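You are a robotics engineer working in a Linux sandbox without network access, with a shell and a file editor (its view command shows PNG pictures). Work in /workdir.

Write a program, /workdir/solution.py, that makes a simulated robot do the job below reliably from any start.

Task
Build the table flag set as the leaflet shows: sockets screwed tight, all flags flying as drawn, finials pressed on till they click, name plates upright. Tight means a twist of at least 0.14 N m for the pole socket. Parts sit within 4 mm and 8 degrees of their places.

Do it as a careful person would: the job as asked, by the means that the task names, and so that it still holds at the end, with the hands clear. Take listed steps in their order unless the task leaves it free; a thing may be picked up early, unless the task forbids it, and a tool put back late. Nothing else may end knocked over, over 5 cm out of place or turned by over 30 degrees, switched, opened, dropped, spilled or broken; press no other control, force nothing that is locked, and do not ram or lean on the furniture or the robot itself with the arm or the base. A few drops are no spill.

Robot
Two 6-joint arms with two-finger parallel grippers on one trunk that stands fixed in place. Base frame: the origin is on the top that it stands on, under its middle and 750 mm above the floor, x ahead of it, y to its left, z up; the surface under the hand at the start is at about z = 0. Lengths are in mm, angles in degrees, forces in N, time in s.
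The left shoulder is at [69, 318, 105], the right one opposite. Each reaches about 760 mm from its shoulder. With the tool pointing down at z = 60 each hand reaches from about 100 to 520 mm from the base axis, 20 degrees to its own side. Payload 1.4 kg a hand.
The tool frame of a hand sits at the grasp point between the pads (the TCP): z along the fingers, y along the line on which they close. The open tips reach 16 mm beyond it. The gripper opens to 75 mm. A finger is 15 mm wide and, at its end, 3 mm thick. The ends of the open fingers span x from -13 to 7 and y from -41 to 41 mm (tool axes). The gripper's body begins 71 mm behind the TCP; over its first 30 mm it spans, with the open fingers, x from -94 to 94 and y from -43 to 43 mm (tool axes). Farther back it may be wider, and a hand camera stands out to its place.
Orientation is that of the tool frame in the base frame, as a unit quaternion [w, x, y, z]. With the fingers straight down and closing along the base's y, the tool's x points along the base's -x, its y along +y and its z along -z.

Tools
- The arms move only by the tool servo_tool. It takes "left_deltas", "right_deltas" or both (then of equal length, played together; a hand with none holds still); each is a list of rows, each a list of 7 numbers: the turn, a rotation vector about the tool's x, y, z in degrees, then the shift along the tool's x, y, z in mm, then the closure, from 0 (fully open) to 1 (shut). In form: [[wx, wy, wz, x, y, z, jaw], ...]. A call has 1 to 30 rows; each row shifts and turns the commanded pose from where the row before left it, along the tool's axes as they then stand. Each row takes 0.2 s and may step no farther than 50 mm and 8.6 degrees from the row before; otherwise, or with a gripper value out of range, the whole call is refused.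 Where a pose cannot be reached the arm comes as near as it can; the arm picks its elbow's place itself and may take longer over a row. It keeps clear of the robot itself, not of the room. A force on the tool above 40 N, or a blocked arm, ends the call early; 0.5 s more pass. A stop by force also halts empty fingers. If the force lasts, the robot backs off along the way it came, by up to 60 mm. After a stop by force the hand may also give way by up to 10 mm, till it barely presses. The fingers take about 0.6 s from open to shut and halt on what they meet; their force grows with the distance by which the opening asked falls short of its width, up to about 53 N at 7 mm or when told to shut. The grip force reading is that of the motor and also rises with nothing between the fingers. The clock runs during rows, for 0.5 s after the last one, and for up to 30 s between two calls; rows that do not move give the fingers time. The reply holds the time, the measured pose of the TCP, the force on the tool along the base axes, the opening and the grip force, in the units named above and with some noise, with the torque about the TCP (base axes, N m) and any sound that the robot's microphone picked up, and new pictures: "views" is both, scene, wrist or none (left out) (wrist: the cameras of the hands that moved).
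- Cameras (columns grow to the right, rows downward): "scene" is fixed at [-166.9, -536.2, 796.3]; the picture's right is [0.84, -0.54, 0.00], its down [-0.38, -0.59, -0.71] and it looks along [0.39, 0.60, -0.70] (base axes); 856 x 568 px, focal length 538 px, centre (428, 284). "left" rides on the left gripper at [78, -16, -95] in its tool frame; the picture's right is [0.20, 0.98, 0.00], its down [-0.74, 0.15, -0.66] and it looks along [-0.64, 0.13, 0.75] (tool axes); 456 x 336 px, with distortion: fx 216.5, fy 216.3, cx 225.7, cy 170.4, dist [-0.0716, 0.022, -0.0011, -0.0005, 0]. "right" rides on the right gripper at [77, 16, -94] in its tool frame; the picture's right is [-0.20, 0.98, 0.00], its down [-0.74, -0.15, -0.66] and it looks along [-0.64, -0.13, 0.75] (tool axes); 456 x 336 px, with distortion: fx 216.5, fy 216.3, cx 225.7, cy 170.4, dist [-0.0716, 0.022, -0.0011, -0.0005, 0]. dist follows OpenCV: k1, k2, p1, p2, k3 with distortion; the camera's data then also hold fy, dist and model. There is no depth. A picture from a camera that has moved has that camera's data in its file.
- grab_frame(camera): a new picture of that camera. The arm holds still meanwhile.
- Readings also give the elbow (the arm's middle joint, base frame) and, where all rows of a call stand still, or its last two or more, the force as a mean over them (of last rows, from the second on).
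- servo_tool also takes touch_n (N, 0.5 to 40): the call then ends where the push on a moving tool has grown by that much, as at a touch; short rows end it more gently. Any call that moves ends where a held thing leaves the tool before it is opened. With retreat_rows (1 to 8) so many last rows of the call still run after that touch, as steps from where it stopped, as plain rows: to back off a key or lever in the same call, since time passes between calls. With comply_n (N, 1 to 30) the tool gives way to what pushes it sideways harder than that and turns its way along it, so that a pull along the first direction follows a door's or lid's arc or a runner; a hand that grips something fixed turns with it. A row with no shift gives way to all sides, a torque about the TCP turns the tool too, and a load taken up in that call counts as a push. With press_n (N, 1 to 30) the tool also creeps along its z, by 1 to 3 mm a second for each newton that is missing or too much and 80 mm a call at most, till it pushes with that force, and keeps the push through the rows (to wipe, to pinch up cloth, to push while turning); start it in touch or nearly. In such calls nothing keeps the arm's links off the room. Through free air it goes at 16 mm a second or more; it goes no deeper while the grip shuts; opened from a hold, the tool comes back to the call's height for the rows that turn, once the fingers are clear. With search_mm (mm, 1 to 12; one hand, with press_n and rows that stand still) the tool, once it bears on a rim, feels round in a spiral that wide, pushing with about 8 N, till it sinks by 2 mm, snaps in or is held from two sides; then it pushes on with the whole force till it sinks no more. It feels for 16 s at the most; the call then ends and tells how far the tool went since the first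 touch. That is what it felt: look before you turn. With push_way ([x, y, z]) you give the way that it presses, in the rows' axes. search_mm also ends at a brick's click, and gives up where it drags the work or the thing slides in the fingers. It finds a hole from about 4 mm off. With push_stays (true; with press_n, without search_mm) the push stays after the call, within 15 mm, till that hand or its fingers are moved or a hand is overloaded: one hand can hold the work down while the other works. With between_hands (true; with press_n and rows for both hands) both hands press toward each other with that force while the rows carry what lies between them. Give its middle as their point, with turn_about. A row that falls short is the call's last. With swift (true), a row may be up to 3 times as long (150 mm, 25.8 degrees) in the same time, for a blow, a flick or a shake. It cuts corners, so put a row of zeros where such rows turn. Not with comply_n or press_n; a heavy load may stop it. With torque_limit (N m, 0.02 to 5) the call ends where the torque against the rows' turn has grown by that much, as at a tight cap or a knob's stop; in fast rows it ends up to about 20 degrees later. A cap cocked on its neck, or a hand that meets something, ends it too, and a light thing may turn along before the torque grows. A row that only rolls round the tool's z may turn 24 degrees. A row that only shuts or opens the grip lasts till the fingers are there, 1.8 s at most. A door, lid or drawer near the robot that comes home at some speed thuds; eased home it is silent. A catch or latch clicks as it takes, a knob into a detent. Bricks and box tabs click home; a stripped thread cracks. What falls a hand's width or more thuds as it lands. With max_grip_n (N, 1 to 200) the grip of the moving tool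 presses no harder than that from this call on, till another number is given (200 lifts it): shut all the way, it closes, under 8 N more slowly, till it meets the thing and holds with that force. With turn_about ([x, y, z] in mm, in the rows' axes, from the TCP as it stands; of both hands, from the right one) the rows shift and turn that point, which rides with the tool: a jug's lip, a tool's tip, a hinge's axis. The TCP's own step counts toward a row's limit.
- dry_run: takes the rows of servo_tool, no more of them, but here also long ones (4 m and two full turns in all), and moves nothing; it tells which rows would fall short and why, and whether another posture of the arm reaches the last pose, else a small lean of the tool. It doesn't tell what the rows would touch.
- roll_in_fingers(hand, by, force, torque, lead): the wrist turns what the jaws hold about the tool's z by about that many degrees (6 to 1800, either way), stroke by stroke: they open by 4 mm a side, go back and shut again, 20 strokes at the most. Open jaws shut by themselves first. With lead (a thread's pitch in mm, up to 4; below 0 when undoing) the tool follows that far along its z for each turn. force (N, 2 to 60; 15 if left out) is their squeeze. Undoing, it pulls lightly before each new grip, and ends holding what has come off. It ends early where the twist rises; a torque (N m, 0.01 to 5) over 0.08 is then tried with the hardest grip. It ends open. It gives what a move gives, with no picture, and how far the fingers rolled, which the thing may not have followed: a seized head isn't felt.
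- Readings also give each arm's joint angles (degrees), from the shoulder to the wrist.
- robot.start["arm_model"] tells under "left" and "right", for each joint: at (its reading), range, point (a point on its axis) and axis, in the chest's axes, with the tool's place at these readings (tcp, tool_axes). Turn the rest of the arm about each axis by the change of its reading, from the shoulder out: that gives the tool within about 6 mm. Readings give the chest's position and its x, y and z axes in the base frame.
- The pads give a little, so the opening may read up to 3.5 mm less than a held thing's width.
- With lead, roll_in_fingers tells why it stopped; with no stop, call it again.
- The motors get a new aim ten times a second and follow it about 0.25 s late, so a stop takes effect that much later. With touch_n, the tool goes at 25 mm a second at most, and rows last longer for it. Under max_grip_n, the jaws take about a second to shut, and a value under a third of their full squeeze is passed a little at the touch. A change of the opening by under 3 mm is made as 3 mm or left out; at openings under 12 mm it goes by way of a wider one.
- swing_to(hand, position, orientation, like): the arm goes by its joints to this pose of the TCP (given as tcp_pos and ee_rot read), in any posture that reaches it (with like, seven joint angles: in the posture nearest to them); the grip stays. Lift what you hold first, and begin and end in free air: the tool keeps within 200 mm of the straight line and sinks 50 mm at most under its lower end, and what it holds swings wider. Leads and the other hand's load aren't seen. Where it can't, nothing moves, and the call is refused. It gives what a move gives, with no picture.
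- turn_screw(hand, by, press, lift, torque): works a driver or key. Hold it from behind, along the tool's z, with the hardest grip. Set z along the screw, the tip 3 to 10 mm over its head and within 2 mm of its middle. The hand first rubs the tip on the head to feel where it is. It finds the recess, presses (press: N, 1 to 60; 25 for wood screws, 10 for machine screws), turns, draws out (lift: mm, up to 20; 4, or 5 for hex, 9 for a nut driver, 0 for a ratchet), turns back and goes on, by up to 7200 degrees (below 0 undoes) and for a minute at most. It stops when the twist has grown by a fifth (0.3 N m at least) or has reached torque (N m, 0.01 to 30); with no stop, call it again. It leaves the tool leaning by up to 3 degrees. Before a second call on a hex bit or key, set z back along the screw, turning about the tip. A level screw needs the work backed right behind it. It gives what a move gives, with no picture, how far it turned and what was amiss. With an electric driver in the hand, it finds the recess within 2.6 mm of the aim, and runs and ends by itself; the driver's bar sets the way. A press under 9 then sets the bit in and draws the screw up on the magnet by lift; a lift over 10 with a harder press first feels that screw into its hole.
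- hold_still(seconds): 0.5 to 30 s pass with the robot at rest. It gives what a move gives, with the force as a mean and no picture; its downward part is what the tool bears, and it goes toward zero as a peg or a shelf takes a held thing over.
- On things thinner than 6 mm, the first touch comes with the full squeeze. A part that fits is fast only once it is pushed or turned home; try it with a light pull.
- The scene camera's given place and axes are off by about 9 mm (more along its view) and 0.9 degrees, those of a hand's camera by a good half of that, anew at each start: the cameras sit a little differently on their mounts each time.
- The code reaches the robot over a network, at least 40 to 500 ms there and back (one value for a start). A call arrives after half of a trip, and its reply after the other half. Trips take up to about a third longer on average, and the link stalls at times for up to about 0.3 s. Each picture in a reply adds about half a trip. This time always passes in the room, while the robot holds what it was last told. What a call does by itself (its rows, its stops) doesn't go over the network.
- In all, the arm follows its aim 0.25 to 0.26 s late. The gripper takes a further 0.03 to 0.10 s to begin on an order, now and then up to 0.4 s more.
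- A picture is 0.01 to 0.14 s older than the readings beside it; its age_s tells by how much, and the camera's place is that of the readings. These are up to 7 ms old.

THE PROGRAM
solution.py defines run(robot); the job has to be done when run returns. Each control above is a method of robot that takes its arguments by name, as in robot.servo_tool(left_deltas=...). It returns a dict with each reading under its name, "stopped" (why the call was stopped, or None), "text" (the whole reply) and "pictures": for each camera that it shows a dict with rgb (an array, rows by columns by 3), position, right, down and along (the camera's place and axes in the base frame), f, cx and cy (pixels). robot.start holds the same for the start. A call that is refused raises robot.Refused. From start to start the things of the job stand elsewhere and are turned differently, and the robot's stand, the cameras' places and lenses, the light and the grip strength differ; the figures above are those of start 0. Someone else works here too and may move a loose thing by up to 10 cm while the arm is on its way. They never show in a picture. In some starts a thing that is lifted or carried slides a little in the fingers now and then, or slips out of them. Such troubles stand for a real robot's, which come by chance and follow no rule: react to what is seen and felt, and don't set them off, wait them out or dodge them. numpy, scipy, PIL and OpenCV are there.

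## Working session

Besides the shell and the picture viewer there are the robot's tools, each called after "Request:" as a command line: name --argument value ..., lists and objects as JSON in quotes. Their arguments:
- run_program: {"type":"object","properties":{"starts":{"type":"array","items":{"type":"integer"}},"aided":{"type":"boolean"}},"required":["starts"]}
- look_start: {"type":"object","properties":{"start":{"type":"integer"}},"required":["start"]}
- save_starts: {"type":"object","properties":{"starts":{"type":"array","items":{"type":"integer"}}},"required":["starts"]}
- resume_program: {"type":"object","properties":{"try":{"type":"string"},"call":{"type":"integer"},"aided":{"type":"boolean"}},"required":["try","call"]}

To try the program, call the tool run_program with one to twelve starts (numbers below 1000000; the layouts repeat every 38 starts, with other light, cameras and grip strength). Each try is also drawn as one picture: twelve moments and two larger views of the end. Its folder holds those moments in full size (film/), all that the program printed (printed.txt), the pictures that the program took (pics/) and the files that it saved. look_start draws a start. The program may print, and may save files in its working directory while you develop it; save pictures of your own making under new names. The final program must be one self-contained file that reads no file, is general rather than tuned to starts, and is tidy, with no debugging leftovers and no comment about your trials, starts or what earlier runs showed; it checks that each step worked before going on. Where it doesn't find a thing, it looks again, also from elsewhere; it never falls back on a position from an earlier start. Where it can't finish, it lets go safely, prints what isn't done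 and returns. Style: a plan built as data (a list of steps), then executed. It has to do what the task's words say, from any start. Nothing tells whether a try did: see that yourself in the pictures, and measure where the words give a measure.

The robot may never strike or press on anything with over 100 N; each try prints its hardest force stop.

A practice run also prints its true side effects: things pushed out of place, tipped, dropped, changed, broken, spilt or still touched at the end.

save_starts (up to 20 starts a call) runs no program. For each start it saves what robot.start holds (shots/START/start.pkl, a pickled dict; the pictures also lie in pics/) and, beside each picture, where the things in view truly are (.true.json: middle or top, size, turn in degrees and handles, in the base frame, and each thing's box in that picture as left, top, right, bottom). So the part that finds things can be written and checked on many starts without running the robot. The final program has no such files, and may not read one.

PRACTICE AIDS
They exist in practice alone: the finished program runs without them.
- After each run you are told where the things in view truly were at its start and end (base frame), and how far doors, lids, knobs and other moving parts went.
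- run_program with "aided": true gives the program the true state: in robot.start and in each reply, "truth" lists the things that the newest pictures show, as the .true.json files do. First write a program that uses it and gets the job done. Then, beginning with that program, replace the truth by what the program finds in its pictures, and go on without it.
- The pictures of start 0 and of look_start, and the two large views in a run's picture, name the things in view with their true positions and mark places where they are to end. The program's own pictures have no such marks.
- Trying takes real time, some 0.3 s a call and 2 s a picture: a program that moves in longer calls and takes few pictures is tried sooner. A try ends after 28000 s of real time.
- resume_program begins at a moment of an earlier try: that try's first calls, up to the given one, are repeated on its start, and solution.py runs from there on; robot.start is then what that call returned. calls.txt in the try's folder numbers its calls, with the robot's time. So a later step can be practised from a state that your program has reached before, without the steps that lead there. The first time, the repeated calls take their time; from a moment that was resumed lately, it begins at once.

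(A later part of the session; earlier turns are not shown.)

```bash
cd /workdir && cat src/i_cell.py src/j_moves.py; cat tt.py vq.py off.py seg.sh ed.py; sed -n 1,40p vv.py
```

```text
# ---------------------------------------------------------------- the work cell

# Joint angles of the left arm; the right arm takes them mirrored.
PARKED = (30, -25, 85, 70, 0, 0)
SURVEY = ((42, -41, 109, 82, 9, 39), (63, -22, 107, 71, -5, 91), (2, -12, 104, 81, -37, 80), (-57, -21, 107, 74, -23, 103),
          (-35, 22, 62, 62, 15, 35), (-35, -25, 105, 75, 0, -15), (-66, 34, 34, 76, -41, -102), (-50, 1, 121, -13, -29, -101),
          (-62, -3, 92, 60, -6, -100), (-56, -33, 105, 79, -2, -93), (0, -35, 105, 80, 0, 0), (5, 5, 80, 66, -8, -30),
          (9, -11, 102, 80, 34, -104), (70, -16, 111, 72, 46, -97))
MAST = obstacle("mast", [Solid([(x + dx, y, z) for x, z in ((0, 0), (0, 80), (-330, 620)) for dx in (-45, 45) for y in (-45, 45)])])
FEET = [obstacle("arm foot", [box((-40, 40), (-102, 102), (0, 20))], shift(60, 300 * side)) for side in SIDES.values()]
UNSEEN = obstacle("room not yet seen", [box((215, 600), (130, 900), (0, 185)), box((140, 600), (-900, 900), (0, 120)),
                                     Solid([(x, y, z) for y in (-500, 600) for x, z in ((455, 0), (540, 330), (800, 0), (800, 330))])])


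def mirrored(posture, side):
    return np.array(posture, float) * (side, 1, 1, 1, side, side)


class Cell:
    """Both arms and what is known to stand around them."""

    def __init__(self, robot):
        self.robot = robot
        self.arms = [Arm(robot, name) for name in SIDES]
        self.things = [MAST, *FEET, UNSEEN]
        self.busy, self.views, self.bare = None, [], None
        self.zones = []  # room that the arms keep out of for the time being
        self.mounted = {}  # the parts that are on the base, by their kind and place
        self.lost, self.troubles = set(), 0  # the things that seem to have moved; the troubles of the step at hand
        self.rng = np.random.default_rng(1)

    def other(self, arm):
        return self.arms[1 - self.arms.index(arm)]

    def space(self, arm, hand=None, skip=(), beside=None):
        """The arm's room once the other arm is parked, unless that one is busy where it is, or is taken to be in the posture beside."""
        other = self.other(arm)
        things = [thing for thing in self.things + self.zones if thing not in (*skip, *arm.load(), *other.load())]
        if beside is None:
            beside = other.joints if other is self.busy else mirrored(PARKED, other.side)
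        return Space(arm, things, other, beside, arm.hand(max(arm.width, arm.opening)) if hand is None else hand, skip)

    def free_arms(self):
        return [arm for arm in self.arms if arm.held is None]

    def holder(self, thing):
        return next((arm for arm in self.arms if arm.held is thing), None)

    def all(self, *kinds):
        return [thing for thing in self.things if thing.kind in kinds]

    @property
    def base(self):
        return self.all(BASE)[0]

    def loose(self, *kinds):
        """The parts of these kinds that are not yet on the base."""
        return [thing for thing in self.all(*kinds) if thing not in self.mounted.values()]

    def others(self, *but):
        return [thing for thing in self.things if thing not in but and thing is not UNSEEN]

    def park(self, arm):
        posture = mirrored(PARKED, arm.side)
        if np.abs(arm.joints - posture).max() > 7:
            self.take_route(arm, self.space(arm, beside=self.other(arm).joints), posture)

    def go(self, arm, posture, opening=None):
        """Takes an arm to a posture through free air; the fingers go to the opening on the way."""
        if self.other(arm) is not self.busy:
            self.park(self.other(arm))
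        space = self.space(arm, None if opening is None else arm.hand(max(opening, arm.width)))
        self.take_route(arm, space, posture, opening)

    def take_route(self, arm, space, posture, opening=None):
        """Moves an arm by a free way. One that has lost its aim gets into the open first; where it won't follow, the way is planned anew."""
        for _ in range(6):
            if space.clearance(arm.joints)[0] > 8:
                arm.renew_aim(200)
            stops = space.route(arm.joints, posture)
            if stops is None:
                break
            if arm.stale == np.inf:
                line = np.linspace(arm.joints, stops[0], 30)
                stops = [line[np.r_[space.clearance(line[:-1]) > 11, True].argmax()]]
            arm.opening = arm.opening if opening is None else opening
            if arm.travel(stops) and np.allclose(stops[-1], posture):
                return
        raise Trouble(f"the {arm.name} arm finds no free way")

    def rise(self, arm):
        """Takes an arm straight up out of whatever stands round it, before anything has been seen."""
        start = arm.tool
        outward = np.cross(unit((start[:3, 3] - arm.build.root[:3, 3]) * (1, 1, 0)), UP)
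        tools = np.array([nudge(start, np.r_[(z - start[2, 3]) * UP, outward * np.interp(z, (start[2, 3], 145, 250), (0, 3, 36))])
                          for z in np.linspace(start[2, 3], 250, 9)[1:]])
        path = arm.solve(tools)
        arm.opening = OPENING
        arm.follow(path[np.isfinite(path).all(1)])
        arm.renew_aim()

    def calibrate(self):
        """Looks round with both hands, finds how the arms truly stand, and gives the points of the room that were matched."""
        for arm in self.arms:
            self.rise(arm)
        views = []
        for arm in self.arms:
            own = []
            for posture in SURVEY:
                self.go(arm, mirrored(posture, arm.side))
                own.append(arm.look())
            arm.build = Build(arm.side, find_mount(arm.side, own))
            for view in own:
                arm.place_view(view)
            views += own
        builds, points, miss = fit_builds([arm.build for arm in self.arms], views)
        print(f"arms calibrated on {len(points)} points, {miss:.2f} pixels off")
        for arm, build in zip(self.arms, builds):
            arm.build = build
            arm.gains = table_gains([arm.place_view(view) for view in views if view.side == arm.side])
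        self.views = views
        self.change_frame(np.eye(4))
        return points

    def change_frame(self, change, things=()):
        for arm in self.arms:
            arm.build.root = change @ arm.build.root
            for view in self.views:
                if view.side == arm.side:
                    arm.place_view(view)
        for thing in things:
            thing.pose = change @ thing.pose

    def sight_lines(self, eyes, point, skip=()):
        """Which of the eyes have a free line of sight to the point."""
        free, pieces = np.ones(len(eyes), bool), [piece for thing in self.others(*skip) for piece in thing.pieces()]
        if self.busy:
            pieces += gripper_pieces(self.busy.tool, self.busy.width)
            balls = np.concatenate([self.busy.body(self.busy.joints), moved_balls(self.busy.tool, gripper_balls(self.busy.side, 0)[2 * len(FINGER_BALLS):])])
            for share in np.linspace(0.2, 1, 9):
                free &= (length((point + share * (eyes - point))[:, None] - balls[:, :3]) > balls[:, 3] + 12).all(1)
        for solid, T in pieces:
            start = carry(inverse(T), [point])[0]
            if solid.distance(start) > 1:
                free &= solid.entry(start, carry(inverse(T), eyes) - start) > 1
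        return free

    def look_at(self, point, distance, arms=None, skip=(), apart_from=(), square_to=None, elevation=55):
        """A picture of a point from about that distance, from another side than some views, or square to one."""
        choices = []
        for arm in arms or [a for a in self.arms if a is not self.busy]:
            count = 1500
            swing = np.degrees(np.arctan2(*(point - arm.build.root[:3, 3])[1::-1]))
            pitch, tip, roll, out, across, farther = self.rng.uniform((75, -65, -110, -75, -25, 0.85), (205, 65, 110, -35, 25, 1.5), (count, 6)).T
            tools = turn(Z, swing) @ turn(Y, pitch) @ turn(X, tip) @ turn(Z, roll)
            eye = arm.build.camera[:3, 3]
            ways = unit(np.column_stack([out, across * 0.6, np.full(count, 45.0)]) + (45, 0, 0) - eye)
            rays = np.einsum("nij,nj->ni", tools[:, :3, :3], ways)
            eyes = point - rays * distance * farther[:, None]
            tools[:, :3, 3] = eyes - tools[:, :3, :3] @ eye
            postures = arm.solve(tools)
            costs = (np.abs(postures - arm.joints).max(1) / 60 + 3 * np.abs(farther - 1)
                     + np.abs(np.degrees(np.arcsin(-rays[:, 2])) - elevation) / 25)
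            for view in apart_from:
                costs += 4 * ramp(rays @ unit(point - view.camera[:3, 3]), 0.6, 1)
            if square_to is not None:
                costs += 6 * (rays @ unit(point - square_to.camera[:3, 3])) ** 2
            good = np.flatnonzero((arm.leeway(postures) > 3) & self.sight_lines(eyes, point, skip))
            good = good[np.argsort(costs[good])][:250]
            if len(good):
                good = good[self.space(arm, None if arm.held else arm.hand(OPENING)).clearance(postures[good]) > TRAVEL_MARGIN]
            choices += [(costs[k], arm, postures[k]) for k in good[:2]]
        for _, arm, posture in sorted(choices, key=lambda choice: choice[0]):
            try:
                self.go(arm, posture, None if arm.held else OPENING)
                return arm.look()
            except Trouble as trouble:
                print(trouble)
        raise Trouble("no camera gets to see the place")


def table_gains(views):
    """The factors that make the table top neutral grey in one camera's pictures."""
    spots = np.column_stack(grid(np.arange(110, 450, 12), np.arange(-600, 600, 12), [0]))
    colours = np.concatenate([sample(view.rgb, pixels[None])[0] for view in views
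                              for pixels in [to_pixels(carry(inverse(view.camera), spots))]]).astype(float)
    colours = colours[(colours.min(1) > 70) & (colours[:, 2] > 0.78 * colours[:, 0])]
    return 150 / np.median(colours, 0)


# ---------------------------------------------------------------- choosing how to hold and move a part

APPROACH = 40.0  # the straight last stretch to a grip, along the fingers
NEEDED = 4.0  # the least room for the hand at its work; the fingertips may come nearer


class Grips:
    """The ways to hold a kind of part: the tool's poses in the part's frame, and what each costs.

    In the given frame, the pads meet the part at (x, 0, height), depth beyond the TCP, and the tool leans by tilt
    from z toward a heading. The fingers are sent press farther, till they touch what the part lies on; a part that
    rolls may turn round its z as they shut."""

    def __init__(self, kind, width, opening, force, cost, xs, heights, headings, tilts, depths, frame=np.eye(4), press=0.0, rolls=False):
        self.kind, self.width, self.opening, self.force, self.press, self.rolls = kind, width, opening, force, press, rolls
        x, height, tilt, depth = grid(xs, heights, tilts, depths)
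        self.tools, self.costs, free = np.zeros((0, 4, 4)), np.zeros(0), None
        for towards in headings:
            tools = frame @ shift(x, 0, height) @ turn(Z, towards) @ turn(Y, 180 - tilt) @ shift(0.3 * (TIP - depth), 0, -depth)
            if free is None or abs(kind.size[X] - kind.size[Y]) > 1:
                free = self.fitting(tools)
            self.tools = np.concatenate([self.tools, tools[free]])
            self.costs = np.concatenate([self.costs, (cost(x, height, tilt, depth) + np.zeros(len(x)))[free]])

    def fitting(self, tools):
        """At which of the tool poses nothing but the pads meets the part."""
        part, free = Thing(self.kind, np.eye(4)), np.ones(len(tools), bool)
        for gap, back in ((self.width, 0), (self.opening, 0), (self.opening, 12), (self.opening, 30)):
            balls = moved_balls(tools[free] @ shift(z=-back), gripper_balls(1, gap))
            room = part.distance(balls[..., :3].reshape(-1, 3)).reshape(balls.shape[:2]) - balls[..., 3]
            free[free] = (room.min(1) > -0.45) & (room[:, 2 * len(FINGER_BALLS):].min(1) > 5)
        return free


def both_ways(angles):
    return np.outer((1, -1), angles).ravel()


def overhang(tilt, depth):
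    """How far a fingertip reaches past the middle of a rod that crosses the pad at that tilt and depth."""
    return (TIP - depth) * np.abs(np.sin(np.radians(tilt))) + 5.7 * np.abs(np.cos(np.radians(tilt)))


@dataclass
class Move:
    cost: float
    arm: Arm
    grips: Grips
    grasp: np.ndarray
    goal: np.ndarray
    resting: np.ndarray = None  # how the thing will lie, if the goal is only a stop on the table


def work_hand(arm, opening):
    """The gripper's balls as it opens for a grip, shrunk toward the tips by what these may come nearer."""
    balls = gripper_balls(arm.side, opening)
    balls[:, 3] -= np.interp(balls[:, 2], (-30, 5), (0, NEEDED - 0.3))
    return balls


def reach_costs(arm, tools, rise):
    """What it costs to come near the joints' limits at these tool poses, on the way in and above them."""
    postures = arm.solve(np.array([tools, tools @ shift(z=-APPROACH), shift(z=rise) @ tools]))
    leeway, elbow = arm.leeway(postures).min(0), np.nan_to_num(postures[..., 2]).min(0)
    return np.where((leeway > 2.5) & (elbow > 37), 2 * ramp(leeway, 16, 2) ** 2 + 5 * ramp(elbow, 70, 37) ** 2, np.inf)


def push_costs(arm, tools, force):
    """What it costs in the wrist's strain to push down with a force at these tool poses."""
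    postures = np.nan_to_num(arm.solve(tools))
    strain = arm.push_offset(postures, force)
    return np.where(arm.leeway(postures + strain) > 0, (np.abs(strain).max(-1) / 20) ** 2, np.inf)


def room_costs(space, tools, rise):
    """What it costs to come near the things round about at these tool poses, on the way in and above them."""
    costs = np.zeros(len(tools))
    for T in (tools, tools @ shift(z=-APPROACH / 2), tools @ shift(z=-APPROACH), shift(z=rise / 2) @ tools, shift(z=rise) @ tools):
        alive = np.flatnonzero(np.isfinite(costs))
        if len(alive):
            room = space.clearance(np.nan_to_num(space.arm.solve(T[alive])))
            costs[alive] = np.maximum(costs[alive], np.where(room > 1.5, 3 * ramp(room, 16, NEEDED) ** 2 + 6 * ramp(room, NEEDED, 1.5), np.inf))
    return costs


def above_table(tools, hand):
    return (tools[:, 2, :3] @ hand[:, :3].T + tools[:, 2, 3:] - hand[:, 3]).min(1) > NEEDED - 1


def cheap_first(items, costs, most):
    order = np.argsort(costs)[:min(most, np.isfinite(costs).sum())]
    return items[order], costs[order]


def pick_options(cell, arm, thing, grips, rise, skip=()):
    """The grips, cheapest first, by which an arm can take a thing and lift it by rise, with their costs."""
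    sunk = -gap_to_things(moved_balls(thing.pose, np.pad(thing.kind.corners, ((0, 0), (0, 1)))), cell.all(POLE_BOARD, FLAG_BOARD, LEADS))
    tools, hand = shift(z=np.clip(sunk, 0, 3)) @ thing.pose @ grips.tools, work_hand(arm, grips.opening)
    alive = np.flatnonzero((np.abs(tools[:, 2, Y]) < 0.55) & (tools[:, 2, Z] < 0.2) & above_table(tools, hand))
    costs = grips.costs[alive] + reach_costs(arm, tools[alive], rise) + 8 * tools[alive, 2, Y] ** 2
    for tool in thing.missed:
        costs += 7 * np.exp(-length(tools[alive, :3, 3] - tool[:3, 3]) / 40 - length(tools[alive, :3, Z] - tool[:3, Z]) / 0.5)
    alive, costs = cheap_first(alive, costs, 900)
    alive, costs = cheap_first(alive, costs + room_costs(cell.space(arm, hand, [thing, *skip]), tools[alive], rise), 400)
    return grips.tools[alive], costs


def cheapest_move(cell, arm, thing, grips, grasps, costs, goals, goal_costs, rise, skip=(), force=0):
    """The best pair of one of the grasps and one of the goals, where the thing comes down from rise above it."""
    if not len(grasps) or not len(goals):
        return None
    goal, grasp = grid(np.arange(len(goals)), np.arange(len(grasps)))
    totals = costs[grasp] + (goal_costs + np.zeros(len(goals)))[goal]
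    order, space, best = np.argsort(totals, kind="stable"), cell.space(arm, work_hand(arm, grips.opening), [thing, *skip]), None
    for pairs in np.array_split(order, len(order) // 3000 + 1):
        if best is not None and totals[pairs[0]] > best.cost - 0.3:
            break
        pairs = pairs[above_table(goals[goal[pairs]] @ grasps[grasp[pairs]], space.hand)]
        tools = goals[goal[pairs]] @ grasps[grasp[pairs]]
        pairs, sums = cheap_first(pairs, totals[pairs] + reach_costs(arm, tools, rise) + (push_costs(arm, tools, force) if force else 0), 600)
        for first in range(0, len(pairs), 100):
            if best is not None and sums[first] > best.cost - 0.3:
                break
            batch = pairs[first:first + 100]
            tools = goals[goal[batch]] @ grasps[grasp[batch]]
            full = sums[first:first + 100] + room_costs(space, tools, rise)
            if force:
                strained = arm.solve(tools) + arm.push_offset(arm.solve(tools), force)
                full[space.gaps(strained)[:, 1] < 0] = np.inf
            if full.min() < (np.inf if best is None else best.cost):
                best = Move(full.min(), arm, grips, grasps[grasp[batch[full.argmin()]]], goals[goal[batch[full.argmin()]]])
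    return best


def cheapest(moves):
    return min((move for move in moves if move is not None), key=lambda move: move.cost, default=None)


def all_round(at, step=15):
    """A pose, turned to every heading about its own z."""
    return at @ turn(Z, np.arange(0, 360, step))


def squared_up(T):
    """The pose of a round part, turned about its own z till its y is level and its x points down."""
    return T @ turn(Z, np.degrees(np.arctan2(-T[2, Y], -T[2, X])))
import pickle,glob
def truth_at(run,call):
    T=pickle.load(open(f'/workdir/runs/{run}/views/{call:04d}.pkl','rb'))['truth'] or []
    if not isinstance(T,list): T=sum([v if isinstance(v,list) else v['things'] for v in T.values()],[])
    return T
def vcalls(run): return sorted(int(f[-8:-4]) for f in glob.glob(f'/workdir/runs/{run}/views/*.pkl'))
def track(run,name,lo,hi,near=None):
    last=None
    for c in vcalls(run):
        if lo<=c<=hi:
            s=sorted({(*map(int,t['centre']),int(t['yaw']),int(t['tilt'])) for t in truth_at(run,c) if name in t['name'] and 'yaw' in t and (near is None or abs(t['centre'][0]-near[0])+abs(t['centre'][1]-near[1])<near[2])})
            if s and s!=last: print(c,*s,end='; '); last=s
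    print()
# vq.py half cols run:call[:kind] ... : crops round the held (either hand) or nearest thing's foot, with believed outlines of it and of near sockets
from vv import *
import os
half,cols=float(sys.argv[1]),int(sys.argv[2]); ims=[]
for a in sys.argv[3:]:
    run,cs,kind,*dz=a.split(':')
    run=run if 'start' in run else '040_start'+run
    for c in cs.split(','):
        v=vload(run,int(c)); ts=[t for t in v.things if kind in t.kind.name and 'board' not in t.kind.name]
        t=v.held if v.held in ts else min(ts,key=lambda t:length(v.pixels([t.pose[:3,3]])[0]-CENTRE)+length(t.pose[:3,3]-v.camera[:3,3]))
        near=[s for s in v.things if s.kind is SOCKET and length(s.pose[:3,3]-t.pose[:3,3])<90]
        ims.append(shot(v,t.at(0,0,float(dz[0]) if dz else 0),half,1000//cols,[t]+near if not os.environ.get('BARE') else [],f'{run[-2:]} {c}{"H" if t is v.held else ""}'))
cv2.imwrite('/workdir/v/a.png',mont(ims,cols))
# off.load(run, ck) -> the cell as checkpointed, without a robot
import S,pickle,time
from S import *
np.set_printoptions(precision=1,suppress=True,linewidth=170)
def _named():
    out={}
    for k,v in vars(S).items():
        if isinstance(v,type) and v.__module__=='S' or isinstance(v,(Kind,Thing,Grips)): out[k]=v
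        elif isinstance(v,(tuple,list)) and v and isinstance(v[0],(Kind,Thing,Grips)): out.update({f'{k}{i}':x for i,x in enumerate(v)})
    return out
def load(run,ck):
    named=_named(); named['robot']=None
    class U(pickle.Unpickler):
        def persistent_load(s,k): return named[k]
    with open(f'/workdir/runs/{run}/ck_{ck:04d}.pkl','rb') as f:
        pickle.load(f); cell,state=U(f).load()
    cell.busy=None
    for a in cell.arms: a.riders=getattr(a,'riders',{})
    return cell
#!/bin/bash
# seg.sh run ck [lines] : the log from a checkpoint on
f=/workdir/runs/$1/out.txt; [ -f $f ] || f=/workdir/runs/$1/printed.txt
awk -v c="$2" '$1=="==" && $3==c {on=1} on' $f | grep -v "line up" | cut -c1-${4:-150} | head -${3:-30} | sed 's/^ *//; s/  */ /g'
def sub(f,a,b):
    p='/workdir/src/'+f+'.py'; s=open(p).read(); assert s.count(a)==1,(f,s.count(a),a); open(p,'w').write(s.replace(a,b))
def between(f,a,b,new):
    """replace from the start of a up to (not including) b"""
    p='/workdir/src/'+f+'.py'; s=open(p).read(); assert s.count(a)==1,(f,s.count(a),a); i=s.index(a); j=s.index(b,i+1) if b else len(s); open(p,'w').write(s[:i]+new+s[j:])
# vv.py run kind half cols [calls...] : crops round the held thing (or the one of that kind nearest the picture's middle), with the believed outline
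import sys,glob
from lg import *
from mont import mont
KINDS={k.name:k for k in [*[k for k in globals().values() if isinstance(k,Kind)],UNSEEN.kind,BASE,POLE_BOARD,FLAG_BOARD,SOCKET,FINIAL,POLE,TRAY,LEAFLET,*FLAGS,*PLATES]}
def vload(run,call):
    d=pickle.load(open(f'/workdir/runs/{run}/views/{call:04d}.pkl','rb')); v=unpack(d); v.things=[Thing(KINDS[n],p) for n,p,h in d['things']]; v.held=next((t for t,x in zip(v.things,d['things']) if x[2]),None); return v
def calls(run): return sorted(int(f[-8:-4]) for f in glob.glob(f'/workdir/runs/{run}/views/*.pkl'))
def shot(v,p,half,n=250,things=(),label=''):
    l=carry(inverse(v.camera),[p])[0]; c=to_pixels(l); h=half*FOCAL/max(l[2],60); s=n/(2*h); M=np.array([[-s,0,(c[0]+h)*s],[0,-s,(c[1]+h)*s]])
    im=cv2.warpAffine(np.clip(v.rgb*v.gains*1.15,0,255).astype(np.uint8)[...,::-1],M,(n,n),flags=cv2.INTER_CUBIC)
    for t in things:
        for u in trace(t.kind.solids,t.pose,v,()).pixels@M[:,:2].T+M[:,2]: cv2.circle(im,(int(u[0]*8),int(u[1]*8)),5,(0,255,0),-1,cv2.LINE_AA,3)
    cv2.putText(im,label,(3,12),0,.45,(255,255,0),1); return im
if __name__=='__main__':
    run,kind,half,cols=sys.argv[1],sys.argv[2],float(sys.argv[3]),int(sys.argv[4]); cs=[int(c) for c in sys.argv[5:]] or calls(run); ims=[]
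    if len(cs)==2 and cs[1]<0: cs=[c for c in calls(run) if cs[0]<=c<=-cs[1]]
    for c in cs:
        v=vload(run,c); ts=[t for t in v.things if kind in t.kind.name]
        t=v.held if v.held in ts else min(ts,key=lambda t:length(v.pixels([t.middle()])[0]-CENTRE)+length(t.middle()-v.camera[:3,3]))
        ims.append(shot(v,t.middle(),half,1000//cols,[t],f'{c}{"H" if t is v.held else ""}'))
    cv2.imwrite('/workdir/v/a.png',mont(ims,cols))
```

```bash
cd /workdir && cat src/f_arm.py src/s_plan.py; cat dev.py x3.py; df -h . | tail -1
```

```text
# ---------------------------------------------------------------- the arms

STIFFNESS = np.radians([80, 80, 80, 10, 10, 10])  # N m per degree
SHAKE = np.outer((1.5, -1.1, 0.7, -0.3, 0), (0.35, 0.65, -0.45, -0.5, -0.55, 0.45))
ROW_MM, ROW_DEGREES = 48.0, 8.3
SHORTFALL = re.compile(r"\(row (\d+): .*?short by ([\d.]+) mm")


def friction(q):
    """Degrees that each joint trails its aim."""
    return np.array([0.25, 0.27, 0.1, 0.48, 0.48, 0.43]) + (0, 0.09, 0.13, 0.02, 0.03, 0) * np.abs(weight_torques(q)) / STIFFNESS


def eased(count):
    """Shares of a way, from its first step to its end, that begin and end gently."""
    steps = np.minimum(1, np.minimum(np.arange(count) + 0.8, np.arange(count)[::-1] * 0.8 + 0.3) / 2.2)
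    return np.cumsum(steps) / steps.sum()


class Arm:
    """One arm. It is told true poses; it turns them into what the motors must read, and leads their friction."""

    def __init__(self, robot, name):
        self.robot, self.name, self.side = robot, name, SIDES[name]
        self.stated_root = shift(60, 300 * self.side)
        self.build = Build(self.side, np.eye(4))
        self.gains = np.ones(3)
        self.held, self.grips, self.grasp, self.taken = None, None, None, None
        self.riders = {}  # things that are stuck to the held one, with their poses in its frame
        self.opening = OPENING
        self.way, self.bias = np.zeros(6), np.zeros(6)
        self.stale = np.inf  # rows since the commanded pose was set afresh; endless once it is no longer known
        self.shunned, self.heard = [], ""  # postures that the robot wouldn't take; sounds
        self.take_readings(robot.start)
        self.aim, self.arrived = self.read, self.tool

    def take_readings(self, reply):
        self.reply = reply
        angles, mirror = reply[f"{self.name}_joint angles"], -self.side
        read = np.array([mirror * angles[0], angles[1], angles[3], angles[4], mirror * (angles[5] - 90), mirror * angles[6]])
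        frames = links(self.stated_root, read)
        rates = np.radians(1000 * np.array([joint_torques(frames, frames[6, :3, 3], way) for way in np.eye(3)]))
        miss = reply[f"{self.name}_tcp_pos"] - frames[6, :3, 3]
        self.read = read + rates.T @ np.linalg.solve(rates @ rates.T + 12 * np.eye(3), miss)
        self.heard += reply.get("heard") or ""
        for thing, at in self.load().items():
            thing.pose = self.tool @ at
        self.width, self.force = reply[f"{self.name}_gripper_width"], np.array(reply[f"{self.name}_wrist_force"])

    @property
    def joints(self):
        return self.build.true_joints(self.read, self.way)

    @property
    def tool(self):
        return self.frames(self.joints)[6]

    def frames(self, q):
        return links(self.build.root, q, self.build.tool)

    def solve(self, tool):
        return solve_joints(self.build.root, tool, self.build.tool)

    def leeway(self, q):
        """Degrees left to the nearest joint limit; far below 0 where there is no posture."""
        read = q - self.build.zero
        return np.nan_to_num(np.minimum(read - JOINT_LOW, JOINT_HIGH - read).min(-1), nan=-99)

    def steps(self, aims):
        """The tool's steps from each of these joint aims to the next, as shift and turn."""
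        tools = links(self.stated_root, np.clip(aims, JOINT_LOW + 0.3, JOINT_HIGH - 0.3))[:, 6]
        return untwist(inverse(tools[:-1]) @ tools[1:])

    def rows(self, steps):
        jaw = float(np.clip(1 - self.opening / OPENING, 0, 1))
        return {f"{self.name}_deltas": [[*map(float, step[3:]), *map(float, step[:3]), jaw] for step in steps]}

    def first_short(self, aims):
        """The number of the first of these aims that the robot says it would fall short of, or None."""
        asked = np.unique(np.linspace(0, len(aims) - 1, 30).round().astype(int))
        short = SHORTFALL.search(self.robot.dry_run(**self.rows(self.steps([self.aim, *aims[asked]])))["text"])
        return asked[int(short[1]) - 1] if short else None

    def drive(self, aims, **options):
        """Sends the joints through these aims, and tells why they were stopped, if they were."""
        steps = []
        for aim in np.clip(aims, JOINT_LOW + 0.3, JOINT_HIGH - 0.3):
            splits = (self.steps(np.linspace(self.aim, aim, count)) for count in itertools.count(2))
            steps += list(next(split for split in splits if length(split[:, :3]).max() < ROW_MM and length(split[:, 3:]).max() < ROW_DEGREES))
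            self.aim = aim
        for first in range(0, len(steps), 30):
            self.take_readings(self.robot.servo_tool(**self.rows(steps[first:first + 30]), **options))
            short = SHORTFALL.search(self.reply["text"])
            stop = self.reply["stopped"] or short and float(short[2]) >= 3 and "the pose is out of its reach"
            self.stale += np.inf if stop or short else len(steps[first:first + 30])
            if stop:
                self.aim = self.read
                self.shunned += [self.joints] * bool(short)
                return stop
        return None

    def servo(self, aims, **options):
        stop = self.drive(aims, **options)
        if stop:
            raise Trouble(f"the {self.name} arm was stopped: {stop}")

    def renew_aim(self, after=0):
        """Sets the commanded pose afresh if it has drifted for so many rows, or is not known. Only for use in free air."""
        if self.stale < after:
            return
        aim = np.clip(self.read, JOINT_LOW + 1, JOINT_HIGH - 1)
        tool, mirror = links(self.stated_root, aim)[6], -self.side
        like = [mirror * aim[0], aim[1], 0, aim[2], aim[3], mirror * aim[4] + 90, mirror * aim[5]]
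        reply = self.robot.swing_to(hand=self.name, position=tool[:3, 3].tolist(), like=[float(a) for a in like],
                                    orientation=np.roll(Rotation.from_matrix(tool[:3, :3]).as_quat(), 1).tolist())
        self.aim, self.stale, self.bias = aim, 0, np.zeros(6)
        self.take_readings(reply)

    def aims_for(self, path):
        """Aims that take the joints through true angles in spite of their friction, and the way that each then went last."""
        last, way, aims = self.joints, self.way, []
        lead = np.clip(self.aim - self.read, -friction(last) - 0.4, friction(last) + 0.4)
        for q, usual in zip(path, friction(path)):
            most = np.maximum(usual, np.abs(lead) - 0.03 * np.abs(q - last))
            lead = np.clip(lead + 2 * (q - last), np.where(lead < 0, -most, -usual), np.where(lead > 0, most, usual))
            way, last = np.clip(way + (q - last) / 0.15, -1, 1), q
            aims.append(self.build.read_joints(q, way) + lead)
        return np.array(aims), way

    def follow(self, path, **options):
        """Moves through true joint angles, a row for each."""
        aims, self.way = self.aims_for(np.array(path))
        self.servo(aims, **options)

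    def travel(self, stops):
        """Moves in straight lines of the joints through the given postures, and tells whether it got there.

        Of a way that the robot wouldn't follow, no more is tried than the very beginning."""
        path, last = [], self.joints
        for stop in stops:
            tools = self.frames(np.linspace(last, stop, 8))[:, 6]
            steps = untwist(inverse(tools[:-1]) @ tools[1:])
            rows = max(7 * length(steps[:, :3]).max() / 44, 7 * length(steps[:, 3:]).max() / 7.6, np.abs(stop - last).max() / 7)
            path += list(last + (stop - last) * eased(int(rows) + 4)[:, None])
            last = stop
        aims, way = self.aims_for(np.array(path))
        short = self.first_short(aims)
        if short is not None:
            if short < 3:
                self.drive(aims[:5])
            else:
                self.shunned.append(path[short])
            return False
        self.way = way
        self.servo(aims)
        self.bias, self.arrived = np.zeros(6), self.tool
        if np.abs(self.aim - self.read).max() < 3:
            return True
        self.aim, self.stale = self.read, np.inf
        return False

    def postures(self, tools):
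        path = self.solve(tools)
        if self.leeway(path).min() < -1.5:
            raise Trouble(f"the {self.name} arm can't reach that far")
        return path

    def glide(self, goal, step=10.0, **options):
        """Moves the tool in a straight line, by at most step mm a row."""
        way = offset(goal, self.tool)
        count = int(max(length(way[:3]), 2.5 * length(way[3:])) / step + 2.5)
        self.follow(self.postures(nudge(self.tool, way * eased(count)[:, None])), **options)

    def settle(self, posture):
        """Shakes the joints loose from their friction round a posture."""
        self.servo(self.build.read_joints(posture, 0) + SHAKE)
        self.way = np.zeros(6)

    def line_up(self, goal, way, within, tries=3, point=(0, 0, 0)):
        """Comes up to a pose along a way, after shaking the joints loose, till a point of the tool is near enough to its line.

        Tells how near that is."""
        path = self.postures(pose(position=np.outer(np.linspace(-9, 0, 5), way)) @ goal)
        going = np.clip((path[-1] - path[0]) / 0.7, -1, 1)
        wanted = self.build.read_joints(path, going)
        for gain in (0.7, 0.5, 0.4, 0.4)[:tries]:
            self.servo(np.concatenate([wanted[0] + SHAKE, wanted[1:] + friction(path[-1]) * going]) + self.bias)
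            self.way, self.bias = going, np.clip(self.bias + gain * (wanted[-1] - self.read), -2, 2)
            miss = carry(self.tool, [point])[0] - carry(goal, [point])[0]
            miss = length(miss - 0.6 * (miss @ way) * way)
            if miss < within:
                break
        print("      line up", gain, miss, self.bias, self.stale)
        return miss

    def push_offset(self, q, force):
        """What to add to the joint aims for the fingertips to push straight down with a force."""
        frames = self.frames(q)
        return joint_torques(frames, carry(frames[..., 6, :, :], [(0, 0, 9)])[..., 0, :], -force * UP) / STIFFNESS

    def set_opening(self, opening, **options):
        self.opening = opening
        self.servo([self.aim] * 2, **options)

    def look(self):
        """A new picture from this hand, at rest."""
        self.servo([self.aim], views="wrist")
        pictures = self.reply.get("pictures") or {}
        if self.name not in pictures:
            pictures = self.robot.grab_frame(camera=self.name)["pictures"]
        view = View(pictures[self.name])
        view.side, view.read, view.way, view.width = self.side, self.read, self.way, self.width
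        return self.place_view(view)

    def place_view(self, view):
        tool = self.frames(self.build.true_joints(view.read, view.way))[6]
        view.place(tool, tool @ self.build.camera, self.gains)
        return view

    def body(self, q):
        """The balls of the arm's links, without the gripper."""
        frames = self.frames(q)
        return np.concatenate([moved_balls(frames[..., k, :, :], balls) for k, balls in enumerate(LINK_BALLS)], -2)

    def load(self):
        """The things that the hand carries, with their poses in tool axes."""
        things = {self.held: np.eye(4), **self.riders} if self.held else {}
        return {thing: inverse(self.grasp) @ at for thing, at in things.items()}

    def hand(self, width, skip=()):
        """The balls of the gripper and of what it carries, in tool axes."""
        load = [moved_balls(at, thing.kind.balls) for thing, at in self.load().items() if thing not in skip]
        return np.concatenate([gripper_balls(self.side, width), *load])


# ---------------------------------------------------------------- the plan

@dataclass(eq=False)
class Step:
    """One piece of the job, and the kind of part and the place that it is about.

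    Stages come in the leaflet's order; within a stage, the order is free."""
    stage: int
    text: str
    action: callable
    kind: Kind = None
    place: int = None
    done: bool = False
    troubles: int = 0


def make_plan():
    places = list(enumerate(("China", "office", "Germany")))
    return [Step(0, "look round", survey),
            Step(1, "find the parts", take_stock),
            Step(2, "pull apart any flags that are stuck together", untangle_flags),
            *(Step(3, f"screw the {name} socket tight", fit_socket, SOCKET, k) for k, name in places),
            *(Step(4, f"stand the {name} pole in its socket", place_pole, POLE, k) for k, name in places),
            *(Step(5, f"fly the {name} flag", fit_flag, FLAGS[k], k) for k, name in places[::-1]),
            *(Step(6, f"press on the {name} finial", press_finial, FINIAL, k) for k, name in places),
            *(Step(7, f"stand the {kind.name} in its slot", stand_plate, kind, k) for k, kind in enumerate(PLATES)),
            Step(8, "check that all flags still fly as drawn", check_flags)]


MOST_TROUBLES = 6


def attempt(robot, text, action, *arguments):
    """Does something, and tells whether it worked."""
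    try:
        action(*arguments)
        return True
    except (Trouble, robot.Refused, ArithmeticError, LookupError, ValueError) as trouble:
        print(f"{text}: {trouble}")
        return False


def back_off(cell, arm):
    """Takes a hand out of its work, the way it came, and sees what it still holds."""
    tight = cell.space(arm).clearance(arm.joints)[0] < 8
    if arm.held is not None and gripping(arm):
        if tight:
            arm.glide(shift(z=np.clip(arm.arrived[2, 3] - arm.tool[2, 3], 12, 100)) @ arm.tool, 4)
    elif tight:
        if arm.held is None and arm.opening == 0 and arm.width > 3:
            let_go(arm)
        withdraw(arm, 30)
    if arm.held is not None:
        check_grip(arm)


def recover(cell, afresh):
    """Gets ready for another try after trouble; to begin afresh, the hands put down what they hold."""
    cell.busy, cell.zones = None, []
    for arm in cell.arms:
        attempt(cell.robot, "back off", back_off, cell, arm)
    for thing in list(cell.lost):
        seats = [place for place, part in cell.mounted.items() if part is thing]
        attempt(cell.robot, f"find the {thing.kind.name}", *((check_seat, cell, *seats[0]) if seats else (find_again, cell, thing)))
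    cell.lost.clear()
    for arm in cell.arms:
        if arm.held is not None and afresh(arm.held):
            attempt(cell.robot, "put the part down", put_away, cell, arm)


def open_steps(cell, steps):
    """The steps still to do, the next one first. A part that has left its seat opens its step again."""
    held = [arm.held.kind for arm in cell.arms if arm.held]
    return sorted((step for step in steps if not step.done or step.kind and (step.kind, step.place) not in cell.mounted),
                  key=lambda step: (step.stage, step.kind not in held, step.troubles))


def carry_out(cell, steps):
    while (step := next(iter(open_steps(cell, steps)), None)) and step.troubles < MOST_TROUBLES:
        cell.troubles = step.troubles
        step.done = attempt(cell.robot, step.text, step.action, cell, *[step.place] * bool(step.kind))
        if not step.done:
            step.troubles += 1
            recover(cell, lambda part: step.troubles % 2 == 0 and part.kind in (SOCKET, FINIAL, *FLAGS))


def clear_hands(cell):
    recover(cell, lambda part: True)
    for arm in cell.arms:
        attempt(cell.robot, "park", cell.park, arm)


def run(robot):
    cell, steps = Cell(robot), make_plan()
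    carry_out(cell, steps)
    clear_hands(cell)
    left = [step.text for step in open_steps(cell, steps)]
    print("not done: " + "; ".join(left) if left else "the flag set is built")
# development helpers, appended to the program in practice runs only
import pickle,time,sys,os,glob,json,io,traceback
np.set_printoptions(precision=2,suppress=True,linewidth=170)
class Logged:
    def __init__(s,robot): s.r=robot; s.start=robot.start; s.Refused=robot.Refused; s.log=[]; s.n=0; s.last=robot.start; s.truth=robot.start.get('truth')
    def __getattr__(s,name):
        if name.startswith('__'): raise AttributeError(name)
        def f(**k):
            r=getattr(s.r,name)(**k)
            if name!='dry_run': s.n+=1; s.last=r
            if r.get('truth'): s.truth=r['truth']
            s.log.append((name,k,{a:b for a,b in r.items() if a!='pictures'})); return r
        return f
_look=Arm.look
def _logged_look(self):
    v=_look(self); v.call=self.robot.n; v.clock=self.reply['clock']; save_view(v,self); return v
Arm.look=_logged_look
def save_view(v,arm):
    d={k:getattr(v,k) for k in ('side','read','way','width','camera','tool','gains','call','clock')}; d['png']=cv2.imencode('.png',v.rgb)[1]
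    d['things']=[(t.kind.name,t.pose.copy(),t is arm.held) for t in CELL[0].things[3:]] if CELL else []; d['truth']=arm.robot.truth
    os.makedirs('views',exist_ok=True); pickle.dump(d,open(f'views/{v.call:04d}.pkl','wb'))
CELL=[]
def _named():
    out={}
    for k,v in globals().items():
        if isinstance(v,type) and v.__module__==Arm.__module__ or isinstance(v,(Kind,Thing,Grips)): out[k]=v
        elif isinstance(v,(tuple,list)) and v and isinstance(v[0],(Kind,Thing,Grips)): out.update({f'{k}{i}':x for i,x in enumerate(v)})
    return out
def checkpoint(cell,index,label,state=None):
    ids={id(v):k for k,v in _named().items()}; ids[id(cell.robot)]='robot'
    class P(pickle.Pickler):
        def persistent_id(s,o): return ids.get(id(o))
    r=cell.robot.last
    for a in cell.arms: a.reply={k:v for k,v in a.reply.items() if k!='pictures'}
    with open(f'ck_{cell.robot.n:04d}.pkl','wb') as f:
        pickle.dump((r['clock'],list(r['left_joint angles'])+list(r['right_joint angles']),cell.robot.n,index,label),f); P(f).dump((cell,state))
    print(f'== ck {cell.robot.n} clock {r["clock"]:.0f} cpu {time.process_time():.0f} next {index} {label}')
def restore(robot):
    r=robot.start; me=np.array(list(r['left_joint angles'])+list(r['right_joint angles'])); best=None
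    for fn in sorted(glob.glob('/workdir/runs/*/ck_*.pkl')):
        try: c,q,n,i,l=pickle.load(open(fn,'rb'))
        except Exception: continue
        d=abs(c-r['clock'])*.2+np.abs(me-q).max()
        if best is None or d<=best[0]: best=(d,fn)
    named=_named(); named['robot']=robot
    class U(pickle.Unpickler):
        def persistent_load(s,k): return named[k]
    with open(best[1],'rb') as f:
        c,q,n,i,l=pickle.load(f); cell,state=U(f).load()
    robot.n=n; print('resumed',best,i,l)
    for a in cell.arms: a.riders=getattr(a,'riders',{}); a.take_readings(r)
    cell.busy=None
    for t in cell.things: t.pose=twist(untwist(t.pose))
    return cell,i,state
def begin(robot):
    robot=Logged(robot)
    cell,i,state=restore(robot) if robot.start['clock']>5 else (Cell(robot),0,None)
    CELL.append(cell); return cell,i,state
def finish(cell):
    pickle.dump(dict(calls=cell.robot.log),open('log.pkl','wb')); print('end clock',cell.robot.last['clock'],'cpu',round(time.process_time()),'calls',cell.robot.n)
def truths(cell,*names):
    T=cell.robot.truth or []
    if not isinstance(T,list): T=sum([v if isinstance(v,list) else v['things'] for v in T.values()],[])
    out=[]
    for t in T:
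        if any(n in t['name'] for n in names) and 'yaw' in t:
            s=(t['name'],t['centre'],t['yaw'],t['tilt'])
            if s not in out: out.append(s)
    return out
def state_line(arm,tag=''):
    r=arm.reply; n=arm.name
    print(tag,'part',arm.held.pose[:3,3] if arm.held else arm.tool[:3,3],'lag',arm.aim-arm.read,'F',r[n+'_wrist_force'],'T',r[n+'_wrist_torque'],'w',arm.width,[l for l in r['text'].split('\n') if not l.startswith(('left','right','chest','clock'))])
def raw(arm,rows,**k):
    jaw=float(np.clip(1-arm.opening/OPENING,0,1))
    arm.take_readings(arm.robot.servo_tool(**{arm.name+'_deltas':[[*map(float,r),jaw] for r in rows]},**k))
def read_way(arm,way):
    """true direction -> direction in the rows' axes"""
    t=links(arm.stated_root,arm.build.read_joints(arm.solve(np.array([arm.tool,nudge(arm.tool,np.r_[way*2,0,0,0])])),0))[:,6]
    return unit((inverse(t[0])@t[1])[:3,3])
_attempt=attempt
STATE=[]; LAST_STAGE=99
class Abort(BaseException): pass
CAP_CLOCK,CAP_TROUBLES=4800,14
def attempt(robot,text,action,*a):
    cell=CELL[0]; steps=STATE[0]; step=next((s for s in steps if s.text==text),None)
    if step:
        if cell.robot.n: checkpoint(cell,0,text,[(s.text,s.troubles,s.done) for s in steps])
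        if cell.robot.last['clock']-STATE[1]>CAP_CLOCK or sum(s.troubles for s in steps)-STATE[2]>=CAP_TROUBLES: raise Abort
        print('##',text,step.troubles)
    def f(*a):
        try: action(*a)
        except Trouble: print('TROUBLE at call',cell.robot.n,[l for l in cell.robot.last['text'].split('\n') if l.startswith(('heard','stop'))]); raise
        except Exception: print('TROUBLE CRASH'); traceback.print_exc(file=sys.stdout); raise Trouble('crash')
        finally: sys.stdout.flush()
    return _attempt(robot,text,f,*a)
def run(robot):
    real=sys.stdout; sys.stdout=open('out.txt','w')
    cell,i,state=begin(robot); steps=make_plan()
    for t,n,d in state or ():
        for s in steps:
            if s.text==t: s.troubles,s.done=n,d
    STATE.extend([steps,robot.start['clock'],sum(s.troubles for s in steps)])
    steps[:]=[s for s in steps if s.stage<=LAST_STAGE]
    try: carry_out(cell,steps); print('##','end'); clear_hands(cell)
    except Abort: print('## aborted')
    left=open_steps(cell,steps); print('the flag set is built' if not left else 'not done')
    finish(cell); sys.stdout.close(); sys.stdout=real
    print(len(left),'left;',sum(s.troubles for s in steps),'troubles')
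/dev/vda        252G   10G   72G  13% /
```

```bash
cd /workdir && cat > t63.py <<'E'
import glob,re
for f in sorted(glob.glob('runs/0[34][067]_start*/out.txt')):
    if not re.search('03[67]|040',f): continue
    L=open(f).read().split('\n'); on=False; cur=None
    for l in L:
        if l.startswith('== ck'): ck=l.split()[2]
        if l.startswith('##'):
            if cur: print(cur)
            cur=None
            if 'pole in its' in l: cur=f"{f[5:8]}_{f.split('start')[1][:2]} ck{ck} "
        elif cur is not None:
            if 'move:' in l and 'tilt' in l: t=re.search(r'grasp at \[(.*?)\] tilt (\S+)',l); z=t[1].split()[2]; m=f"z{float(z):.0f}/t{t[2]} "; cur+=m if not cur.endswith(m) else ''
            if 'has slid' in l: cur+='SLID '
            if 'side view' in l: cur+='s'+l.split()[2][1:]+' '
            if 'peck' in l: cur+='P '
            if 'astray' in l: cur+='a%.0f '%(sum(float(x)**2 for x in re.findall(r'-?\d+\.\d*',l))**.5)
            if l.startswith('stand the'): cur+='!!'+l.split(':')[1][:30]
E
python t63.py | awk '{print}' | cut -c1-170
```

```text
036_46 ck452 z62/t40 SLID P 
036_46 ck486 z62/t50 SLID z65/t49 P 
036_46 ck520 z62/t50 z61/t51 P 
036_48 ck396 z62/t50 z63/t50 P 
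036_48 ck427 z70/t60 z68/t59 P 
036_48 ck460 z62/t50 z58/t49 P 
036_49 ck428 z62/t50 z57/t49 P 
036_49 ck463 z62/t50 z62/t49 SLID P P s.46 s.69 P P P 
036_49 ck527 z62/t50 z59/t51 P P s.56 s.67 P !! the pole sticks on its way doSLID 
036_49 ck573 z68/t53 P 
036_50 ck392 z62/t50 SLID z62/t48 P P s.78 s.75 P P P s.82 s.81 P P 
036_50 ck477 z70/t60 SLID z69/t62 P 
036_50 ck510 z54/t50 z55/t50 P P s.52 s.78 P P P s.78 s.76 P P !! the pole sticks on its way do
036_50 ck593 z55/t50 P P s.46 s.72 P !! the pole sticks on its way do
036_50 ck627 z55/t50 P P s.65 s.84 P P P s.51 s.83 P P P 
036_51 ck387 z62/t50 z62/t51 P P s.55 s.67 P P 
036_51 ck444 z62/t50 P P 
036_51 ck482 z62/t40 z61/t41 P 
036_52 ck481 z70/t60 z69/t58 P 
036_52 ck512 z62/t50 SLID z68/t50 P 
036_52 ck542 z62/t40 z60/t40 P P 
036_53 ck448 z70/t60 SLID z69/t62 P 
036_53 ck479 z62/t40 z59/t40 P 
036_53 ck511 z62/t40 z57/t40 P 
036_55 ck384 z62/t50 P 
036_55 ck415 z70/t60 SLID z65/t62 P P s.53 s.77 P P P s.55 s.79 P P P P s.83 s.78 P P 
036_55 ck521 z62/t50 SLID z62/t50 P P s.51 s.79 P !! not every pole is to be seen
036_55 ck638 !! not every pole is to be seen
036_55 ck694 !! not every pole is to be seen
036_55 ck754 !! not every pole is to be seen
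036_55 ck810 !! not every pole is to be seen
036_55 ck868 !! not every pole is to be seen
037_56 ck449 z62/t40 z61/t40 P 
037_56 ck480 z70/t60 z69/t62 P 
037_56 ck510 z62/t50 SLID z61/t49 P 
037_57 ck412 z62/t50 SLID z58/t51 P 
037_57 ck445 z62/t50 z61/t49 P 
037_57 ck474 z62/t50 SLID P 
037_58 ck461 z62/t50 z61/t51 P 
037_58 ck493 z62/t50 z61/t52 P 
037_58 ck528 z62/t40 z61/t41 P !! the pole sticks on its way doSLID 
037_58 ck558 z62/t52 P 
037_59 ck423 z62/t60 P 
037_59 ck451 z62/t50 z60/t50 P 
037_59 ck482 z62/t50 SLID z65/t51 SLID P 
037_60 ck441 z62/t50 z60/t50 P 
037_60 ck473 z62/t40 z60/t40 P 
037_60 ck505 z62/t50 z60/t50 P 
037_61 ck421 z70/t60 z69/t60 P 
037_61 ck455 z70/t60 SLID z61/t61 P P s.68 s.75 P P P 
037_61 ck522 z54/t50 z54/t51 P 
037_62 ck407 z52/t40 z51/t40 P 
037_62 ck434 z54/t40 z54/t39 P 
037_62 ck464 z62/t50 z61/t51 P 
037_64 ck392 z62/t50 z60/t50 P 
037_64 ck424 z62/t50 z61/t49 P 
037_64 ck453 z62/t50 SLID z57/t51 SLID P !! not every pole is to be seen
037_64 ck543 !! not every pole is to be seen
037_64 ck608 !! not every pole is to be seen
037_64 ck671 !! not every pole is to be seen
037_64 ck730 !! not every pole is to be seen
037_64 ck789 !! not every pole is to be seen
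037_65 ck579 z62/t40 z60/t40 P 
037_65 ck610 z62/t50 P 
037_65 ck642 z62/t50 SLID z63/t49 SLID P 
040_63 ck600 z62/t50 SLID z60/t51 s.78 s.85 P a0 
040_63 ck638 z99/t80 z102/t85 s.72 s.68 P a3 !! the pole is not in its seat
040_63 ck684 z59/t70 SLID z63/t76 s.60 s.51 P P a3 
040_63 ck729 z103/t70 !! the fingers missed the pole a
040_63 ck751 z103/t70 !! the fingers missed the pole a
040_63 ck774 z61/t60 !! the fingers missed the pole a
040_63 ck790 !! no way is found to move the p
040_63 ck798 !! no way is found to move the p
040_66 ck448 z70/t60 SLID z74/t60 s.75 P a5 
040_66 ck487 z62/t50 s.53 P a1 
040_66 ck527 z62/t40 s.80 P a0 
040_67 ck463 z62/t50 z58/t50 s.69 s.79 P a1 
040_67 ck507 z62/t40 SLID z69/t40 s.67 s.61 P a1 !! the pole is not in its seat
040_67 ck556 z62/t50 z60/t49 s.66 P a1 
040_67 ck594 z58/t70 !! the fingers missed the pole a
040_67 ck612 z97/t90 !! the fingers missed the pole a
040_67 ck633 !! no way is found to move the p
040_67 ck638 !! no way is found to move the p
040_67 ck644 !! no way is found to move the p
040_69 ck408 z62/t50 SLID s.67 P SLID a7 !! the pole is not in its seat
040_69 ck455 z62/t50 s.65 P a1 
040_69 ck496 z62/t40 SLID z66/t29 s.75 P a7 !! the pole is not in its seat
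040_69 ck539 z54/t60 s.52 s.71 P a1 
040_69 ck574 z70/t60 !! the fingers missed the pole a
040_69 ck589 z56/t50 SLID z58/t48 SLID P a0 
040_70 ck503 z62/t50 z64/t51 s.87 s.44 P a2 
040_70 ck541 z62/t50 z61/t50 s.71 s.84 P a1 
040_70 ck580 z62/t50 z62/t49 s.52 s.74 P a1 
040_71 ck483 z70/t60 SLID z73/t60 s.60 s.65 P !! the pole sticks on its way do
040_71 ck515 z73/t59 s.70 s.64 P P s.58 s.67 P a5 
040_71 ck563 z62/t50 z61/t51 s.56 s.71 P a1 
040_71 ck600 z62/t50 s.72 s.81 P a1 
040_73 ck407 z62/t40 z60/t41 s.80 s.88 P a1 
040_73 ck443 z62/t40 SLID z65/t40 s.77 s.85 P a1 
040_73 ck484 z62/t50 z61/t49 s.50 s.84 P a1 
040_75 ck394 z62/t50 s.75 P a0 
040_75 ck429 z62/t40 z59/t40 s.62 P a1 
040_75 ck463 z70/t60 z68/t60 s.69 s.69 P a2 
040_76 ck388 z70/t60 z69/t60 s.72 s.60 P a1 
040_76 ck427 z62/t50 SLID z69/t51 SLID s.61 s.73 P a1 
040_76 ck466 z62/t50 SLID z56/t48 s.71 s.84 P a1 
040_77 ck385 z62/t50 z60/t49 s.66 s.73 P a1 
040_77 ck420 z62/t50 z59/t50 s.68 s.74 P a1 
040_77 ck459 z62/t50 z59/t50 SLID s.43 s.62 P a3 
```

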